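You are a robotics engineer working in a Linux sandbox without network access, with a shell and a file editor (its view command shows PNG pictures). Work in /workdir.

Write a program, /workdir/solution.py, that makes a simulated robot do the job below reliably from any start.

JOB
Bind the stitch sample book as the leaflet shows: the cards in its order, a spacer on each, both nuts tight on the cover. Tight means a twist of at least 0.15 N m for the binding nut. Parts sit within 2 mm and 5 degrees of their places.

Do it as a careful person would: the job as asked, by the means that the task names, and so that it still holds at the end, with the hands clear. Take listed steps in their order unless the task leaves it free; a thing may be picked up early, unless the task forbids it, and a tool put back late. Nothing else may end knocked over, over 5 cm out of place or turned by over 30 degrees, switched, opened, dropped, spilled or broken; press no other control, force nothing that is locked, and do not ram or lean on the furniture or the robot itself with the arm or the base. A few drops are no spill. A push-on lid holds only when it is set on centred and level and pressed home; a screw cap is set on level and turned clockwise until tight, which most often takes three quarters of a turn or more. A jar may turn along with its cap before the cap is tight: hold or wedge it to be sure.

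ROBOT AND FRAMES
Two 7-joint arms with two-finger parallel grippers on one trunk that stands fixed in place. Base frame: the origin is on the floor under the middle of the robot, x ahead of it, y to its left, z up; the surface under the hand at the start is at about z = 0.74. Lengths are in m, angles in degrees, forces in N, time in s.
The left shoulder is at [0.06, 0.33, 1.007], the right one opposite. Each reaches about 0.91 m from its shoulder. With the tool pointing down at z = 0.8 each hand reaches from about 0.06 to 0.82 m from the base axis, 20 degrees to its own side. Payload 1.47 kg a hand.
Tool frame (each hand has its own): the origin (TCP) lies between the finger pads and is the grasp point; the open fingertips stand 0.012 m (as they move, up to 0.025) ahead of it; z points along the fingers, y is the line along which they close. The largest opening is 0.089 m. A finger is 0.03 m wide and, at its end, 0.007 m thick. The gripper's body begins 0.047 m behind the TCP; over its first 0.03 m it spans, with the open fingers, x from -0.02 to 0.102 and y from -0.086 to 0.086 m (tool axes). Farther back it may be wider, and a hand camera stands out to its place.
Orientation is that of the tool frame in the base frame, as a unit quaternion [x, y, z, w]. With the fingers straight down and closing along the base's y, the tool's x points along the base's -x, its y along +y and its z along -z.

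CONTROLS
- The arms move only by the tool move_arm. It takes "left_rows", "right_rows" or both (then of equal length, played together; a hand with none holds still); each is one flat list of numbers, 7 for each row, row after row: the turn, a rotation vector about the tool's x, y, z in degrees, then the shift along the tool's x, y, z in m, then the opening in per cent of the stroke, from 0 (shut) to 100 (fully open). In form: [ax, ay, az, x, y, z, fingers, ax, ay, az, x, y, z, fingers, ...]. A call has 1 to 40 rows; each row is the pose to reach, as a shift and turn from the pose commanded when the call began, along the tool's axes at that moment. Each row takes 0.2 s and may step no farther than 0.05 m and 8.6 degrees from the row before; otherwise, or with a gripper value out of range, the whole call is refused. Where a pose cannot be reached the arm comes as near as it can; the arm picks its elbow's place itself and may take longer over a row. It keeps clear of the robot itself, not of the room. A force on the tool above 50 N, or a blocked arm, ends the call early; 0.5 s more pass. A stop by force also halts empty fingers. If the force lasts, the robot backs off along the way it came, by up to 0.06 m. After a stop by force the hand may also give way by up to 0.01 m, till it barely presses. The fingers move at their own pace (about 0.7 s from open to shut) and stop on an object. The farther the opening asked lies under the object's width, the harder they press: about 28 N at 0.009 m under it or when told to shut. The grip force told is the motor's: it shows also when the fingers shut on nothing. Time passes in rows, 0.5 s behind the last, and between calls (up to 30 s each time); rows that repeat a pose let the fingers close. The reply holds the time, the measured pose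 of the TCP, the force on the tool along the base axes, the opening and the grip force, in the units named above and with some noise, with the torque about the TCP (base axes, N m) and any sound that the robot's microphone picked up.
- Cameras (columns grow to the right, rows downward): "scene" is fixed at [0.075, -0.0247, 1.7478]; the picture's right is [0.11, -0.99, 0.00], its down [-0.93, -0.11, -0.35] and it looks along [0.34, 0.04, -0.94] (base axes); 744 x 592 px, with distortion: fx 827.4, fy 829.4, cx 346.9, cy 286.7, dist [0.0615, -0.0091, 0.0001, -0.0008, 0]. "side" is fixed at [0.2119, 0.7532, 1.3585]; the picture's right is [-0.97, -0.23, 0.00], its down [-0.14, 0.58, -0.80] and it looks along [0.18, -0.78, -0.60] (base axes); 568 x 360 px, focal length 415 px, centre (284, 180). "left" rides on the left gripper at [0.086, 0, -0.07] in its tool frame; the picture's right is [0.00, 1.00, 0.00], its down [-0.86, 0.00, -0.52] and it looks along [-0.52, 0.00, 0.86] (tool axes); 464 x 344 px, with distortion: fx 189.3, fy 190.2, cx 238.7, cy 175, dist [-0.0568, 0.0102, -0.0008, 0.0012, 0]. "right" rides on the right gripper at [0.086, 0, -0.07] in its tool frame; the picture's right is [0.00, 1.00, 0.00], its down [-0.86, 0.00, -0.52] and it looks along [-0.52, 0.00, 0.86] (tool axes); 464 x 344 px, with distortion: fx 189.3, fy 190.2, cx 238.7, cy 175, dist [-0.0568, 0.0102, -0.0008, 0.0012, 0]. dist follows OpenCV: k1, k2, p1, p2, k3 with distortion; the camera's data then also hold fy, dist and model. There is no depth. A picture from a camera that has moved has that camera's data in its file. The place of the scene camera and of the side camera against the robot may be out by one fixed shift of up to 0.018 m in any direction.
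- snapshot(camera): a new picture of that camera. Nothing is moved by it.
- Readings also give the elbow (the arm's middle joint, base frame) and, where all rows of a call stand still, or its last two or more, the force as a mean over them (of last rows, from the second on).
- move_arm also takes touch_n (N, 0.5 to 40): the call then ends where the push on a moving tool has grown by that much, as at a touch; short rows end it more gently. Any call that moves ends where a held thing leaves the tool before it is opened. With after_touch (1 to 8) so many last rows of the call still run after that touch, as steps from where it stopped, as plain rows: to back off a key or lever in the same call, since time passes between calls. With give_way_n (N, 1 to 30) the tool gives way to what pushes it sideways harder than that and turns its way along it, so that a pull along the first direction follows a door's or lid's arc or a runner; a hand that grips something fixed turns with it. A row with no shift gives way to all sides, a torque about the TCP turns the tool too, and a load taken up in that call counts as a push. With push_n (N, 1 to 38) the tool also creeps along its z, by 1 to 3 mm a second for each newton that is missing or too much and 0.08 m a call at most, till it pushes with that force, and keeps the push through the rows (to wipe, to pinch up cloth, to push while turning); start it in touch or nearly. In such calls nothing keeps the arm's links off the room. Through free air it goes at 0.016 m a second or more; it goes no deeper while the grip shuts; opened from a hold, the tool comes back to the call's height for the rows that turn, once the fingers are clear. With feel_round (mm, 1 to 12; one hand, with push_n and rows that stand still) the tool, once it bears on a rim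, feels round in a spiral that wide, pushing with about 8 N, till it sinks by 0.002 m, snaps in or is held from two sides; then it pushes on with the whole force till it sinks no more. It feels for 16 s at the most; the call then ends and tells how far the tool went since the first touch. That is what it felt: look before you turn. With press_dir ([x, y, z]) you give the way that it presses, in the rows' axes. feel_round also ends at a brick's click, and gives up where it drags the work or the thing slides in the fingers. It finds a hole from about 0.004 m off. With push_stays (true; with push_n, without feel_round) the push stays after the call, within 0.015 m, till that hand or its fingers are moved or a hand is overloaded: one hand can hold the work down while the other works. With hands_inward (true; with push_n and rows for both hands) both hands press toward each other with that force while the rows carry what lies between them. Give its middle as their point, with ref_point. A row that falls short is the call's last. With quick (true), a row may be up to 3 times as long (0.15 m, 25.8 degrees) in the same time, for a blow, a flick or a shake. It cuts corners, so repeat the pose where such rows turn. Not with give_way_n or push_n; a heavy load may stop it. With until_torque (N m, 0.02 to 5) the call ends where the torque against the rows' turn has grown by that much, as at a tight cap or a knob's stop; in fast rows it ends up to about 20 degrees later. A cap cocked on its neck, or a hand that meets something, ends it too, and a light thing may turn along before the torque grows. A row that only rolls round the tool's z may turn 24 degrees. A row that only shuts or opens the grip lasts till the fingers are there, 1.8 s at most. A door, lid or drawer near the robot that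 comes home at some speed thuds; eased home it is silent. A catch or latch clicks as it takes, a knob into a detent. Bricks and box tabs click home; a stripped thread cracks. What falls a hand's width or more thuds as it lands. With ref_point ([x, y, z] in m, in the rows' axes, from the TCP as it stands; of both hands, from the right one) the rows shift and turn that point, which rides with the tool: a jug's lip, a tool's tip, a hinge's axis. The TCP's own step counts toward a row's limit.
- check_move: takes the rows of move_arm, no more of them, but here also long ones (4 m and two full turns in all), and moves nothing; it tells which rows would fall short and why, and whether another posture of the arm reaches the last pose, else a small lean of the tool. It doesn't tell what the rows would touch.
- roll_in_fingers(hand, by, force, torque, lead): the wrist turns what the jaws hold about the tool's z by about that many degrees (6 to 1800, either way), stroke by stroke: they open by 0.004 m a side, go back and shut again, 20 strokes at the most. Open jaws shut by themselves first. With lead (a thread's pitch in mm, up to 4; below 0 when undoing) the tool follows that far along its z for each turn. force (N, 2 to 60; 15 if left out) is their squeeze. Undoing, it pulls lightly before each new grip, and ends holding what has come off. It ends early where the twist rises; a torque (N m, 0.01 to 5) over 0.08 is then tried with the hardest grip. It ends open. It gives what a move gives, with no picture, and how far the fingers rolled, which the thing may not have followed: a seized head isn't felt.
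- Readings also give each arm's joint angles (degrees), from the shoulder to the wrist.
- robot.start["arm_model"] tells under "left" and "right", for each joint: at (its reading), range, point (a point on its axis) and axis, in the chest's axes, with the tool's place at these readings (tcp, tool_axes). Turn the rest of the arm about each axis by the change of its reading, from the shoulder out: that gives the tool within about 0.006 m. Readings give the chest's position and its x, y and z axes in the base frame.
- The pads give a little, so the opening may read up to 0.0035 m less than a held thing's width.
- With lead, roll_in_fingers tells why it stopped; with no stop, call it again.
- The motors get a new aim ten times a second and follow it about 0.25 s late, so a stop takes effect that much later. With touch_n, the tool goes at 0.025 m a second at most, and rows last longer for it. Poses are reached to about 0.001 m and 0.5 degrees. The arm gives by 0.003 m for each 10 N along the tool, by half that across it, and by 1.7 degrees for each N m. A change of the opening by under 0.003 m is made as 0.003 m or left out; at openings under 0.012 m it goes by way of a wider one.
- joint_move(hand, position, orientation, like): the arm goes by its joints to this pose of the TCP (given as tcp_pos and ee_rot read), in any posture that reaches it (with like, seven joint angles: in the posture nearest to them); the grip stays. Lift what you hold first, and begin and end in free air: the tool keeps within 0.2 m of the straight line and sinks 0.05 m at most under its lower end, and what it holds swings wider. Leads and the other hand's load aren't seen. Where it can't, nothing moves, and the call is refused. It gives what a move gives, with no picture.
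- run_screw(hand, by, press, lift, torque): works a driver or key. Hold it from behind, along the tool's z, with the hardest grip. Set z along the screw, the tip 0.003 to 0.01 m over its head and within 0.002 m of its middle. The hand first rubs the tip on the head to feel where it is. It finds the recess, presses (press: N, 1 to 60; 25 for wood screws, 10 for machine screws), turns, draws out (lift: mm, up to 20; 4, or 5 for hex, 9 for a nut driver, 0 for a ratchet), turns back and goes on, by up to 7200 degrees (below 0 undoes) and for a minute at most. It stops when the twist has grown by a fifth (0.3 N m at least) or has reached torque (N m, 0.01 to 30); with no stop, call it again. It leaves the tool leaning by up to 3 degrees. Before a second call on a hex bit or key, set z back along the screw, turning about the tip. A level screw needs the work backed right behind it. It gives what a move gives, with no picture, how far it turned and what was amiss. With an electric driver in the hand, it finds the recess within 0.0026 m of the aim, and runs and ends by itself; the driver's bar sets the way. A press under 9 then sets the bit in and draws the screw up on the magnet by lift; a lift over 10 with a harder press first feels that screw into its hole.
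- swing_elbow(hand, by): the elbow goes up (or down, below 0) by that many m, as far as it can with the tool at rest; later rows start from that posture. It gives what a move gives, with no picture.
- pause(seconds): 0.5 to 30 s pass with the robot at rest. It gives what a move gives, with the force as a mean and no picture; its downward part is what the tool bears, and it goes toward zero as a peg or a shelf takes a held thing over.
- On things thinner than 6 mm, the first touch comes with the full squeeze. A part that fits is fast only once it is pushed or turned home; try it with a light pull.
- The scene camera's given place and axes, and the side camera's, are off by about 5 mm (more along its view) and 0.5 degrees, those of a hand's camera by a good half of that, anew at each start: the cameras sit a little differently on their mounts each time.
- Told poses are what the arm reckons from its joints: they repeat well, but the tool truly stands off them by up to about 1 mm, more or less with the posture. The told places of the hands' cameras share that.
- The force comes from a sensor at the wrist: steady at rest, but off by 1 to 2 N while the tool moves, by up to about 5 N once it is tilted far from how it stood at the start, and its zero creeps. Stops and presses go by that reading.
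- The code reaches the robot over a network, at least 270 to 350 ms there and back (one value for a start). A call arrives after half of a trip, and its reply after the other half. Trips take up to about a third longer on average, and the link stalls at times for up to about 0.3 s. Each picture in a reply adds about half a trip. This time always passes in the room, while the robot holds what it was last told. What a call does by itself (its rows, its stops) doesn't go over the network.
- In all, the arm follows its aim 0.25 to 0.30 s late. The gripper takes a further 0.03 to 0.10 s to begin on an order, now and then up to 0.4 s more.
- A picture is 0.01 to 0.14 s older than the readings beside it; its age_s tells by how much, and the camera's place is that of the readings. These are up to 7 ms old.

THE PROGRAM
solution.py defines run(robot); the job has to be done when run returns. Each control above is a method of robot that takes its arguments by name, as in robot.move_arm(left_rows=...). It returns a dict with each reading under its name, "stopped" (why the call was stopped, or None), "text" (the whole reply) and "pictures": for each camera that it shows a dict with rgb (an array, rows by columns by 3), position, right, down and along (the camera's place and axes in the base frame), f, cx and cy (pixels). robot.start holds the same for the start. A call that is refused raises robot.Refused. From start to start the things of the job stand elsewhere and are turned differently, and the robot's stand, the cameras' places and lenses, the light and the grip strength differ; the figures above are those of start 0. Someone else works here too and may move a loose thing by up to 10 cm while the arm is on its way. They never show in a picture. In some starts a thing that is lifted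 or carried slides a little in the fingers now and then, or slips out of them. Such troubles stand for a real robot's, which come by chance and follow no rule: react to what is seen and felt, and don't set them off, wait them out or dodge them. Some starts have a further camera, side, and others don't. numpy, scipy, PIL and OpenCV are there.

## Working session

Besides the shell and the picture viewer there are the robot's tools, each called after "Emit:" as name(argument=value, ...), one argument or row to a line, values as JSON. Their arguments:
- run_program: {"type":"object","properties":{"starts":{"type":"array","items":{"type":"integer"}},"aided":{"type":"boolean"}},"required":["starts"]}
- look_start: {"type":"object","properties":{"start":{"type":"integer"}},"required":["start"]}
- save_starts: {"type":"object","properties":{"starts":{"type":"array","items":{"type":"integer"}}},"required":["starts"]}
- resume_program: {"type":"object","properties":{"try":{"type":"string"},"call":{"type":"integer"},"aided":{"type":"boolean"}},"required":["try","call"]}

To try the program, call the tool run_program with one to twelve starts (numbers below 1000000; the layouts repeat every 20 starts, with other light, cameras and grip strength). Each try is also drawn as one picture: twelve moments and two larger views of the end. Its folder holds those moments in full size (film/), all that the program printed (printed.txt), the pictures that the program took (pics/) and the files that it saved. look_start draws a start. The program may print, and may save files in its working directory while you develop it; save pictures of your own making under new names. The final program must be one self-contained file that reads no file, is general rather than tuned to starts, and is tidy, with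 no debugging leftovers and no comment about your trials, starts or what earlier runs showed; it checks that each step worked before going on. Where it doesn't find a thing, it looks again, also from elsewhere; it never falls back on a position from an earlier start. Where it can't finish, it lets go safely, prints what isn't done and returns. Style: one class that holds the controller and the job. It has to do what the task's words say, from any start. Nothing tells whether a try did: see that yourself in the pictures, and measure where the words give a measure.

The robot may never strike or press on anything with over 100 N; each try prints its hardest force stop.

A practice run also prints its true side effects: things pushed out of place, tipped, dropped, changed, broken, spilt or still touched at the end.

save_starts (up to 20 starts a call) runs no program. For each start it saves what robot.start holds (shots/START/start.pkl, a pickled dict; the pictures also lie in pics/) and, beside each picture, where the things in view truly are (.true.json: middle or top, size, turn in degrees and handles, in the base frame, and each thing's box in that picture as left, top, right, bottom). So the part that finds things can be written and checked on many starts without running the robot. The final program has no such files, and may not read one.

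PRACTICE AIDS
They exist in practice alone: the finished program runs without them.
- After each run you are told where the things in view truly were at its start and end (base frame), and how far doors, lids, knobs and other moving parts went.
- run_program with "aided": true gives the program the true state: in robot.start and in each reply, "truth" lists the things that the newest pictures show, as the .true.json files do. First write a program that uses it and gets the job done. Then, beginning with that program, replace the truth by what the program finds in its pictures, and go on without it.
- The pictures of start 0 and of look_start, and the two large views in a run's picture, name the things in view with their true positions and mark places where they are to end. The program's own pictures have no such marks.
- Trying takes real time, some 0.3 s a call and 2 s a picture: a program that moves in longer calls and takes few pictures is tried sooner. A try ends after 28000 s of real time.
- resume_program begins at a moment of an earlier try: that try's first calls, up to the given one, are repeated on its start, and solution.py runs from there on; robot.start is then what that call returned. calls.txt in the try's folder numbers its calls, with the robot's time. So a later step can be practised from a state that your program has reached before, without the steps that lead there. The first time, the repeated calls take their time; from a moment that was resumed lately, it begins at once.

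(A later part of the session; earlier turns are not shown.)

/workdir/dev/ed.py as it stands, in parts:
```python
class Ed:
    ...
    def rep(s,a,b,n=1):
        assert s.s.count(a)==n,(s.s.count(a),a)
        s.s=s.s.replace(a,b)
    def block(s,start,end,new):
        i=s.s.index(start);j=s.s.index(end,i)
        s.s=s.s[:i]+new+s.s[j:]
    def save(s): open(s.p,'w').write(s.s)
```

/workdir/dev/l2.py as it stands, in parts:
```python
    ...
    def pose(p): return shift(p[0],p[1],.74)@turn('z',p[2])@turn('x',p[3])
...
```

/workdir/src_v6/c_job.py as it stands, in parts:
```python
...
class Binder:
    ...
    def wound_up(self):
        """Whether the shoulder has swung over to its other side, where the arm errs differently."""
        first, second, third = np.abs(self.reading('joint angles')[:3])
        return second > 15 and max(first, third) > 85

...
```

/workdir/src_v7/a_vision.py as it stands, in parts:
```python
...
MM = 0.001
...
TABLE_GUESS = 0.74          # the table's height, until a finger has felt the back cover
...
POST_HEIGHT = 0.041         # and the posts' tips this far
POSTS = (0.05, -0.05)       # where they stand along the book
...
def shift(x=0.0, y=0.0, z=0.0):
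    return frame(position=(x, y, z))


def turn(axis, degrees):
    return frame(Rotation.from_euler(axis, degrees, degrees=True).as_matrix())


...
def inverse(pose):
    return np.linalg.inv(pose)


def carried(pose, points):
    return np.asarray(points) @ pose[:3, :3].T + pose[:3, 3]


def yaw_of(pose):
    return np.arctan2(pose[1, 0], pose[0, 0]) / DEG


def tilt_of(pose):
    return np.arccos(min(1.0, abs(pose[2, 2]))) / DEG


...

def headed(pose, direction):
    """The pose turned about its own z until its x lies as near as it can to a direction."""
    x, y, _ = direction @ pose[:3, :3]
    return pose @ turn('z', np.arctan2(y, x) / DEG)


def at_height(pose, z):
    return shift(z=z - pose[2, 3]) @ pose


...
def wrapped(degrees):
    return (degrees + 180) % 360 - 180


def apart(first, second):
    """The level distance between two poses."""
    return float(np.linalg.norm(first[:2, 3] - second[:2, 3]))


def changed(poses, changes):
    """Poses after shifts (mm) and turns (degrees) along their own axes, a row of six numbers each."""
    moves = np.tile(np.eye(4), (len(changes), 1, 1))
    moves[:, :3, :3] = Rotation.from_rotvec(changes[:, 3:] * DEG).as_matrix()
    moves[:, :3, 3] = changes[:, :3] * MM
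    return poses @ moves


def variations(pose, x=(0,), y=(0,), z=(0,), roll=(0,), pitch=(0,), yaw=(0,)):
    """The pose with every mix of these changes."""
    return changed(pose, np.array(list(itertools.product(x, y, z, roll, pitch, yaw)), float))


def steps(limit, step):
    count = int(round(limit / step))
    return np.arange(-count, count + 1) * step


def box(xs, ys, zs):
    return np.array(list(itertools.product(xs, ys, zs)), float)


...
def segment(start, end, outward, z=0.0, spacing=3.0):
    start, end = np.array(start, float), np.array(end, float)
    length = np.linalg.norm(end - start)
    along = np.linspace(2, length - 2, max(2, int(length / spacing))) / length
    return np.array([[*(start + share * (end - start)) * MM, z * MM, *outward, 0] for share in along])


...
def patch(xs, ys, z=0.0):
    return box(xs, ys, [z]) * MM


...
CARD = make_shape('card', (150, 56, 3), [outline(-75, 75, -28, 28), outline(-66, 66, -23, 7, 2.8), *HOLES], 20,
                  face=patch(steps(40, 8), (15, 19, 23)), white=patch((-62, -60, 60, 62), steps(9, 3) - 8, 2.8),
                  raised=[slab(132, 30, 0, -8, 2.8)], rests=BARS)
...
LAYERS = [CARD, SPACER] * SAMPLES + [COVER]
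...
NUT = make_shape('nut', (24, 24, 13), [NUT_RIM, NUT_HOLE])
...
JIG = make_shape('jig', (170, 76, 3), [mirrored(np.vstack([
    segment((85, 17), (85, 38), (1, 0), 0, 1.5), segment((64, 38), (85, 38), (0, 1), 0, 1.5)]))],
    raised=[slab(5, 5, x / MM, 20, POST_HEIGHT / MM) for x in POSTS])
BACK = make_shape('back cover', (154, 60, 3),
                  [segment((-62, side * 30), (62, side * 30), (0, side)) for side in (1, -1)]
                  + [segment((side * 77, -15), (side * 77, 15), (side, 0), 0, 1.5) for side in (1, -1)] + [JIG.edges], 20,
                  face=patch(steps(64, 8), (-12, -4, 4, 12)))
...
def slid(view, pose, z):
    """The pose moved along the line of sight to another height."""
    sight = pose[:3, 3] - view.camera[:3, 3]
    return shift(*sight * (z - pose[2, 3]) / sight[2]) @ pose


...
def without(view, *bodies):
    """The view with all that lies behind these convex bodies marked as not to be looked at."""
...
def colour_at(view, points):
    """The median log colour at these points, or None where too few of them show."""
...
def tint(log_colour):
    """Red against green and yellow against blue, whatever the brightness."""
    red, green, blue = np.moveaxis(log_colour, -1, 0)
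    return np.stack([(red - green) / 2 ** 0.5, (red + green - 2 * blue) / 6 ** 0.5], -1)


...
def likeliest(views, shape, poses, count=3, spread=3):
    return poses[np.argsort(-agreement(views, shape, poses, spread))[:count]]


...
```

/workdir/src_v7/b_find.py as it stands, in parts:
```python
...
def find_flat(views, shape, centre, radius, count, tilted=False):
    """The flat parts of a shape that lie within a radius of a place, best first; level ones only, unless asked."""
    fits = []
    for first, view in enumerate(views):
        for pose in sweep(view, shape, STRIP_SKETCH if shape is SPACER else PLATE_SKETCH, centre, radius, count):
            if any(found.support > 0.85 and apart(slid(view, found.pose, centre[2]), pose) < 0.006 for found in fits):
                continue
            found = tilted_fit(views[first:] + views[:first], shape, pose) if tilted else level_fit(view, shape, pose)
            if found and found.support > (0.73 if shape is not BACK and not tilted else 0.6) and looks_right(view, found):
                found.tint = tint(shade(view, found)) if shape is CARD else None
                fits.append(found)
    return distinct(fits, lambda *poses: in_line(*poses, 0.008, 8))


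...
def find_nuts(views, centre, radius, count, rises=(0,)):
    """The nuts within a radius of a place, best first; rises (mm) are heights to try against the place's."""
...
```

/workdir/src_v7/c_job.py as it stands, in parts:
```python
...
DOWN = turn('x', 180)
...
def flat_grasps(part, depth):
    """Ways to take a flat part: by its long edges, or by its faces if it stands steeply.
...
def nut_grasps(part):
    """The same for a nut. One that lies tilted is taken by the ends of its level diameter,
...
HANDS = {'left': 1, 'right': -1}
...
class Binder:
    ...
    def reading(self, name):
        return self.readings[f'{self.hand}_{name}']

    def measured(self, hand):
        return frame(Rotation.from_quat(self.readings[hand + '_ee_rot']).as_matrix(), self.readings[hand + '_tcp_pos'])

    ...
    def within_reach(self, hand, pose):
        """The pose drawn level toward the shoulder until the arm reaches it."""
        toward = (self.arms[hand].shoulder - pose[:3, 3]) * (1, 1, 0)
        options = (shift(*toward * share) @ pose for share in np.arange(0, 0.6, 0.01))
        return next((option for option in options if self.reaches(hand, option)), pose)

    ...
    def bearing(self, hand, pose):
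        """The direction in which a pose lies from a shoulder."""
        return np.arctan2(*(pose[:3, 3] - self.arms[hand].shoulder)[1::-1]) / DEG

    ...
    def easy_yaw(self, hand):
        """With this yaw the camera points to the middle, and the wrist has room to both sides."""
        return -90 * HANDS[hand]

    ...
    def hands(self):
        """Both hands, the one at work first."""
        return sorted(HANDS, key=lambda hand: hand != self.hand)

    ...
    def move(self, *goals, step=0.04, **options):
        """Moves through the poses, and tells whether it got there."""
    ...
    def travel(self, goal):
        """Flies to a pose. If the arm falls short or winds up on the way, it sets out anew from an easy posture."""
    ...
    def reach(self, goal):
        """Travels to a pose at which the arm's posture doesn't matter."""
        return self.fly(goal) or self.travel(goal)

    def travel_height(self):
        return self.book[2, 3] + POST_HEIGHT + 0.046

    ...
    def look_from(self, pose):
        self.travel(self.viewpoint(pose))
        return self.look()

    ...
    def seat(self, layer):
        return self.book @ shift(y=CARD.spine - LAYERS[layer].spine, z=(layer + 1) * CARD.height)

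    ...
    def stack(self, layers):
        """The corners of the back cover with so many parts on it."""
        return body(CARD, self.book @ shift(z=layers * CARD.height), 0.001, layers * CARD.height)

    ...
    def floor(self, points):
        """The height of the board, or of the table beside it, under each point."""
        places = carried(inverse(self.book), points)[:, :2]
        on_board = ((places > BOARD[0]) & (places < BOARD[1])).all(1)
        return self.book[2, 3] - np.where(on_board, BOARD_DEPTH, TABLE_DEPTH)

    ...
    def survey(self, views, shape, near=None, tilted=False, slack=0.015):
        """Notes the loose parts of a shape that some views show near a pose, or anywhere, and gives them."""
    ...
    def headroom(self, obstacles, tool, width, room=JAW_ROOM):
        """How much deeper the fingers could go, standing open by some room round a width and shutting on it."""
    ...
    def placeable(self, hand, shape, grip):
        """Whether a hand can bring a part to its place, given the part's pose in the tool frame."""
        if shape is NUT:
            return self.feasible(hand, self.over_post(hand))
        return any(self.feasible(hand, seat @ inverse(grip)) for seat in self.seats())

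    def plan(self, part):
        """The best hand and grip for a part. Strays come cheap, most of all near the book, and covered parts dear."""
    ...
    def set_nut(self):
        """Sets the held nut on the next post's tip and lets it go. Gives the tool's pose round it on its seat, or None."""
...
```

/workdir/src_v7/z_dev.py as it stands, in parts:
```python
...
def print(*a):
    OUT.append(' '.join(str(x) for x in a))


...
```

```bash
cd /workdir && for f in src/a_vision.py src/b_find.py src/c_job.py; do awk 'length>120 && !/# DEV$/{print FILENAME":"FNR":"length}' $f; done | wc -l; python3 - <<'E'
import ast,re,collections
s=open('solution.py').read();t=ast.parse(s)
names=collections.Counter(re.findall(r'[A-Za-z_][A-Za-z_0-9]*',s))
for n in ast.walk(t):
    if isinstance(n,(ast.FunctionDef,ast.ClassDef)) and names[n.name]<2: print('unused def',n.name)
    if isinstance(n,ast.Name) and isinstance(n.ctx,ast.Store) and names[n.id]<2: print('unused',n.id,n.lineno)
    if isinstance(n,ast.FunctionDef):
        body=ast.unparse(n)
        c=collections.Counter(re.findall(r'[A-Za-z_][A-Za-z_0-9]*',body))
        for a in n.args.args:
            if c[a.arg]<2: print('unused arg',n.name,a.arg)
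        for m in ast.walk(n):
            if isinstance(m,ast.Name) and isinstance(m.ctx,ast.Store) and c[m.id]<2 and m.id!='_': print('unused local',n.name,m.id)
E
for f in src/a_vision.py src/b_find.py src/c_job.py; do awk 'length>120 && !/# DEV$/{print substr(FILENAME,5,1) FNR":"$0}' $f; done; grep -n -i -E "trial|start [0-9]|debug|dev|earlier run|practice" solution.py
```

```text
34
unused def headed
unused def __init__
unused arg easy_yaw self
unused arg suits self
a197:                  + [segment((side * 77, -15), (side * 77, 15), (side, 0), 0, 1.5) for side in (1, -1)] + [JIG.edges], 20,
a340:    """Points spread round a nut's outline as seen from a place in its frame, the outward and the lengthwise directions."""
a382:            column, row = np.moveaxis(np.clip(np.round(pixels), 0, np.array(view.free.shape[::-1]) - 1).astype(int), -1, 0)
b84:    poses = changed(np.array([slid(views[0], pose, pose[2, 3] + rise * MM) for rise in chance.triangular(-14, -4, 40, count)]),
b100:        guesses = [variations(slid(view, pose, pose[2, 3] + rise * MM), steps(9, 1.5), steps(6, 1.5)) for rise in steps(18, 3)]
b104:        guess = likeliest([view], shape, variations(pose @ turn('z', half), steps(5, 1), steps(4, 1), yaw=steps(1.5, 1.5)), 1, 1)[0]
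b117:            if found and found.support > (0.73 if shape is not BACK and not tilted else 0.6) and looks_right(view, found):
b137:    brass = np.clip((tint(np.log(rgb + 4))[..., 1] + 0.3 * glare - 0.42) / 0.2, 0, 1) * np.clip(rgb[..., 0] / 25 - 1, 0, 1)
b214:        post, left, right = (colour_at(view, carried(book, box((x + dx,), (side * 20 + dy,), np.arange(24, 40, 2)) * MM))
b240:    weight = np.clip(0.75 - light / np.median(light[(distance > 0.004) & (distance < 0.006)]), 0, 1) * (distance < 0.0038)
c25:    for along, half, lean in itertools.product((0, 12, -12, 24, -24, 40, -40, 58, -58), (0, 180), (0, 6, -6, 10, -10, 14, -14)):
c134:        swing, short = wrapped(self.bearing(hand, goal) - self.bearing(hand, start)), wrapped(yaw_of(goal) - yaw_of(start))
c170:        """Whether the shoulder or the wrist has swung over to its other side, where the arm errs and reaches differently."""
c302:        """Touches a spot on the book. If it seems off, a touch on a known height first takes out the arm's own error."""
c313:        self.reach(shift(0.32, HANDS[self.hand] * 0.39, TABLE_GUESS + 0.27) @ turn('z', self.easy_yaw(self.hand)) @ DOWN)
c367:        for hand, (ahead, aside) in itertools.product(hands[::-1], ((0.03, 0.0), (-0.18, 0.05), (-0.16, 0.28), (0.03, 0.28))):
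c414:            part.pose = at_height(level, np.clip(level[2, 3], floor.min() + shape.height, lying) if np.ptp(floor) else lying)
c419:        fits = find_nuts([without(view, self.stack(self.layers)) for view in views], (*place, z + 0.006), radius, count, rises)
c532:                self.travel(self.within_reach(hand, shift(*self.book[:3, 3]) @ shift(z=height + lift) @ turn('z', yaw) @ DOWN))
c610:        grasps = nut_grasps(part) if shape is NUT else flat_grasps(part, 0.006 if self.layers < len(LAYERS) - 2 else 0.0045)
c635:        fits = self.survey([self.look_from(at_height(plan.pose, self.travel_height()))], part.shape, part.pose, slack=0.0023)
c675:                self.fixtures = np.vstack([self.fixtures, *(carried(inverse(self.book) @ part.pose, rest) for rest in shape.rests)])
c708:            depth = min(0.005, *(self.headroom(obstacles, shift(*way * share) @ tool, 0, 0) for share in np.linspace(0, 1, 4)))
c739:        self.held = SimpleNamespace(shape=part.shape, tint=part.tint, grip=inverse(self.measured(self.hand)) @ part.pose,
c777:        """A tool pose that stands the held part on a clear patch of the board, leaning so that it falls the right way up.
c785:        takers = [(hand, way) for hand in HANDS for way in (DOWN, turn('z', 180) @ DOWN) if self.placeable(hand, shape, way)]
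c868:                if pose is not None and tilt_of(pose) < 3 and pose[2, 3] < seat[2, 3] + clear - 0.003 and apart(pose, seat) < 0.003:
c893:        """Presses on the newest part beside the posts, rubbing it about if it hangs; tells whether it sits at its height."""
c896:            high = self.gauge((x, CARD.spine + 0.004, top), 4, [(post, CARD.spine + 0.0035, POST_HEIGHT) for post in POSTS])
c902:                self.move(*(shift(dx * MM, dy * MM) @ bearing for dx, dy in ((1, 1), (-1, 1), (-1, -1), (1, -1), (0, 0))), step=0.001)
c941:        """Tries the held nut on a post's tip, beside its hole and then with it; tells whether it came to bear on the thread.
c964:        """Sets the held nut on the next post's tip and lets it go. Gives the tool's pose round it on its seat, or None."""
c986:        """Winds the open hand back, grips the nut and turns it (clockwise above zero); tells whether a twist stopped it."""
c1046:        """Gets a nut onto the next post, unless it is there, and the open fingers round it. Gives what set_nut gives."""
```

```bash
cd /workdir && python3 - <<'E'
import sys; sys.path.insert(0,'dev')
from ed import Ed
e=Ed('src/a_vision.py')
e.block('def headed(','def at_height(','')
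e.rep('''                  + [segment((side * 77, -15), (side * 77, 15), (side, 0), 0, 1.5) for side in (1, -1)] + [JIG.edges], 20,
                  face=''','''                  + [segment((side * 77, -15), (side * 77, 15), (side, 0), 0, 1.5) for side in (1, -1)]
                  + [JIG.edges], 20, face=''')
e.rep('''"""Points spread round a nut's outline as seen from a place in its frame, the outward and the lengthwise directions."""''',
      '''"""Points round a nut's outline as seen from a place in its frame, with their outward and lengthwise ways."""''')
e.rep('''            column, row = np.moveaxis(np.clip(np.round(pixels), 0, np.array(view.free.shape[::-1]) - 1).astype(int), -1, 0)
''','''            inside = np.clip(np.round(pixels), 0, np.array(view.free.shape[::-1]) - 1)
            column, row = np.moveaxis(inside.astype(int), -1, 0)
''')
e.save()

e=Ed('src/b_find.py')
e.rep('''    poses = changed(np.array([slid(views[0], pose, pose[2, 3] + rise * MM) for rise in chance.triangular(-14, -4, 40, count)]),
                    changes)
''','''    heights = pose[2, 3] + chance.triangular(-14, -4, 40, count) * MM
    poses = changed(np.array([slid(views[0], pose, height) for height in heights]), changes)
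''')
e.rep('''        guesses = [variations(slid(view, pose, pose[2, 3] + rise * MM), steps(9, 1.5), steps(6, 1.5)) for rise in steps(18, 3)]
''','''        guesses = [variations(slid(view, pose, pose[2, 3] + rise * MM), steps(9, 1.5), steps(6, 1.5))
                   for rise in steps(18, 3)]
''')
e.rep('''        guess = likeliest([view], shape, variations(pose @ turn('z', half), steps(5, 1), steps(4, 1), yaw=steps(1.5, 1.5)), 1, 1)[0]
''','''        guesses = variations(pose @ turn('z', half), steps(5, 1), steps(4, 1), yaw=steps(1.5, 1.5))
        guess = likeliest([view], shape, guesses, 1, 1)[0]
''')
e.rep('''    fits = []
    for first, view in enumerate(views):''','''    fits, enough = [], 0.6 if tilted or shape is BACK else 0.73
    for first, view in enumerate(views):''')
e.rep('''found.support > (0.73 if shape is not BACK and not tilted else 0.6) and''','''found.support > enough and''')
e.rep('''    brass = np.clip((tint(np.log(rgb + 4))[..., 1] + 0.3 * glare - 0.42) / 0.2, 0, 1) * np.clip(rgb[..., 0] / 25 - 1, 0, 1)
''','''    yellow = np.clip((tint(np.log(rgb + 4))[..., 1] + 0.3 * glare - 0.42) / 0.2, 0, 1)
    brass = yellow * np.clip(rgb[..., 0] / 25 - 1, 0, 1)
''')
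e.rep('''        post, left, right = (colour_at(view, carried(book, box((x + dx,), (side * 20 + dy,), np.arange(24, 40, 2)) * MM))
                             for dx, dy in ((0, 0), (6, 6), (-6, -6)))
''','''        lines = (box((x + aside,), (side * 20 + aside,), np.arange(24, 40, 2)) * MM for aside in (0, 6, -6))
        post, left, right = (colour_at(view, carried(book, line)) for line in lines)
''')
e.rep('''    weight = np.clip(0.75 - light / np.median(light[(distance > 0.004) & (distance < 0.006)]), 0, 1) * (distance < 0.0038)
''','''    around = np.median(light[(distance > 0.004) & (distance < 0.006)])
    weight = np.clip(0.75 - light / around, 0, 1) * (distance < 0.0038)
''')
e.save()

e=Ed('src/c_job.py')
e.rep('''    for along, half, lean in itertools.product((0, 12, -12, 24, -24, 40, -40, 58, -58), (0, 180), (0, 6, -6, 10, -10, 14, -14)):
''','''    places, leans = (0, 12, -12, 24, -24, 40, -40, 58, -58), (0, 6, -6, 10, -10, 14, -14)
    for along, half, lean in itertools.product(places, (0, 180), leans):
''')
e.rep('''        swing, short = wrapped(self.bearing(hand, goal) - self.bearing(hand, start)), wrapped(yaw_of(goal) - yaw_of(start))
''','''        swing = wrapped(self.bearing(hand, goal) - self.bearing(hand, start))
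        short = wrapped(yaw_of(goal) - yaw_of(start))
''')
e.rep('where the arm errs and reaches differently."""','where the arm errs differently."""')
e.rep('''"""Touches a spot on the book. If it seems off, a touch on a known height first takes out the arm's own error."""''',
      '''"""Touches a spot on the book. If it seems off, a touch on a known height takes out the arm's own error."""''')
e.rep('''        self.reach(shift(0.32, HANDS[self.hand] * 0.39, TABLE_GUESS + 0.27) @ turn('z', self.easy_yaw(self.hand)) @ DOWN)
''','''        place = shift(0.32, HANDS[self.hand] * 0.39, TABLE_GUESS + 0.27)
        self.reach(place @ turn('z', self.easy_yaw(self.hand)) @ DOWN)
''')
e.rep('''        for hand, (ahead, aside) in itertools.product(hands[::-1], ((0.03, 0.0), (-0.18, 0.05), (-0.16, 0.28), (0.03, 0.28))):
''','''        places = (0.03, 0.0), (-0.18, 0.05), (-0.16, 0.28), (0.03, 0.28)
        for hand, (ahead, aside) in itertools.product(hands[::-1], places):
''')
e.rep('''            part.pose = at_height(level, np.clip(level[2, 3], floor.min() + shape.height, lying) if np.ptp(floor) else lying)
''','''            part.pose = at_height(level, np.clip(level[2, 3], floor.min() + shape.height, lying))
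''')
e.rep('''        fits = find_nuts([without(view, self.stack(self.layers)) for view in views], (*place, z + 0.006), radius, count, rises)
''','''        beside = [without(view, self.stack(self.layers)) for view in views]
        fits = find_nuts(beside, (*place, z + 0.006), radius, count, rises)
''')
e.rep('''                self.travel(self.within_reach(hand, shift(*self.book[:3, 3]) @ shift(z=height + lift) @ turn('z', yaw) @ DOWN))
''','''                above = shift(*self.book[:3, 3]) @ shift(z=height + lift)
                self.travel(self.within_reach(hand, above @ turn('z', yaw) @ DOWN))
''')
e.rep('''        grasps = nut_grasps(part) if shape is NUT else flat_grasps(part, 0.006 if self.layers < len(LAYERS) - 2 else 0.0045)
''','''        depth = 0.006 if self.layers < len(LAYERS) - 2 else 0.0045
        grasps = nut_grasps(part) if shape is NUT else flat_grasps(part, depth)
''')
e.rep('''        fits = self.survey([self.look_from(at_height(plan.pose, self.travel_height()))], part.shape, part.pose, slack=0.0023)
''','''        view = self.look_from(at_height(plan.pose, self.travel_height()))
        fits = self.survey([view], part.shape, part.pose, slack=0.0023)
''')
e.rep('''                self.fixtures = np.vstack([self.fixtures, *(carried(inverse(self.book) @ part.pose, rest) for rest in shape.rests)])
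''','''                rests = [carried(inverse(self.book) @ part.pose, rest) for rest in shape.rests]
                self.fixtures = np.vstack([self.fixtures, *rests])
''')
e.rep('''            depth = min(0.005, *(self.headroom(obstacles, shift(*way * share) @ tool, 0, 0) for share in np.linspace(0, 1, 4)))
''','''            stations = [shift(*way * share) @ tool for share in np.linspace(0, 1, 4)]
            depth = min(0.005, *(self.headroom(obstacles, station, 0, 0) for station in stations))
''')
e.rep('''        self.held = SimpleNamespace(shape=part.shape, tint=part.tint, grip=inverse(self.measured(self.hand)) @ part.pose,
                                    gap=self.reading('finger_gap') if plan.awkward else plan.width - 0.001)
''','''        self.held = SimpleNamespace(
            shape=part.shape, tint=part.tint, grip=inverse(self.measured(self.hand)) @ part.pose,
            gap=self.reading('finger_gap') if plan.awkward else plan.width - 0.001)
''')
e.rep('''"""A tool pose that stands the held part on a clear patch of the board, leaning so that it falls the right way up.
        A hand that can bring the part to its place has to reach that patch."""''',
'''"""A tool pose that stands the held part on a clear patch of the board, leaning so that it falls the right
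        way up. A hand that can bring the part to its place has to reach that patch."""''')
e.rep('''        takers = [(hand, way) for hand in HANDS for way in (DOWN, turn('z', 180) @ DOWN) if self.placeable(hand, shape, way)]
''','''        takers = [(hand, way) for hand in HANDS for way in (DOWN, turn('z', 180) @ DOWN)
                  if self.placeable(hand, shape, way)]
''')
e.rep('''                if pose is not None and tilt_of(pose) < 3 and pose[2, 3] < seat[2, 3] + clear - 0.003 and apart(pose, seat) < 0.003:
''','''                if (pose is not None and tilt_of(pose) < 3 and apart(pose, seat) < 0.003
                        and pose[2, 3] < seat[2, 3] + clear - 0.003):
''')
e.rep('''"""Presses on the newest part beside the posts, rubbing it about if it hangs; tells whether it sits at its height."""''',
      '''"""Presses on the newest part beside the posts, rubbing it about if it hangs; tells whether it is home."""
        tips = [(post, CARD.spine + 0.0035, POST_HEIGHT) for post in POSTS]''')
e.rep('''4, [(post, CARD.spine + 0.0035, POST_HEIGHT) for post in POSTS])''','''4, tips)''')
e.rep('''                self.move(*(shift(dx * MM, dy * MM) @ bearing for dx, dy in ((1, 1), (-1, 1), (-1, -1), (1, -1), (0, 0))), step=0.001)
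''','''                rub = (1, 1), (-1, 1), (-1, -1), (1, -1), (0, 0)
                self.move(*(shift(dx * MM, dy * MM) @ bearing for dx, dy in rub), step=0.001)
''')
e.rep('''"""Tries the held nut on a post's tip, beside its hole and then with it; tells whether it came to bear on the thread.
''','''"""Tries the held nut on a post's tip, beside its hole and then with it; tells whether it bears on the thread.
''')
e.rep('''"""Sets the held nut on the next post's tip and lets it go. Gives the tool's pose round it on its seat, or None."""''',
      '''"""Sets the held nut on the next post and lets it go. Gives the tool's pose round it on its seat, or None."""''')
e.rep('''"""Winds the open hand back, grips the nut and turns it (clockwise above zero); tells whether a twist stopped it."""''',
      '''"""Winds the open hand back, grips the nut and turns it (clockwise above zero); tells whether it stopped."""''')
e.rep('''"""Gets a nut onto the next post, unless it is there, and the open fingers round it. Gives what set_nut gives."""''',
      '''"""Gets a nut onto the next post, unless it is there, and the open fingers round it; answers like set_nut."""''')
e.save()
E
./build.sh clean; awk 'length>120{print FNR": "$0}' solution.py; grep -n -E "note\(|stage\(|DEV|open\(|pickle" solution.py; python3 - <<'E'
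# every global name used is defined
import builtins,dis,types
ns={};src=open('/workdir/solution.py').read();code=compile(src,'s','exec');exec(code,ns)
def walk(c):
    for i in dis.get_instructions(c):
        if i.opname=='LOAD_GLOBAL' and i.argval not in ns and not hasattr(builtins,i.argval): print('UNDEFINED',i.argval,c.co_name)
    for k in c.co_consts:
        if isinstance(k,types.CodeType): walk(k)
walk(code);print('checked')
E
```

```text
1871 solution.py
checked
```

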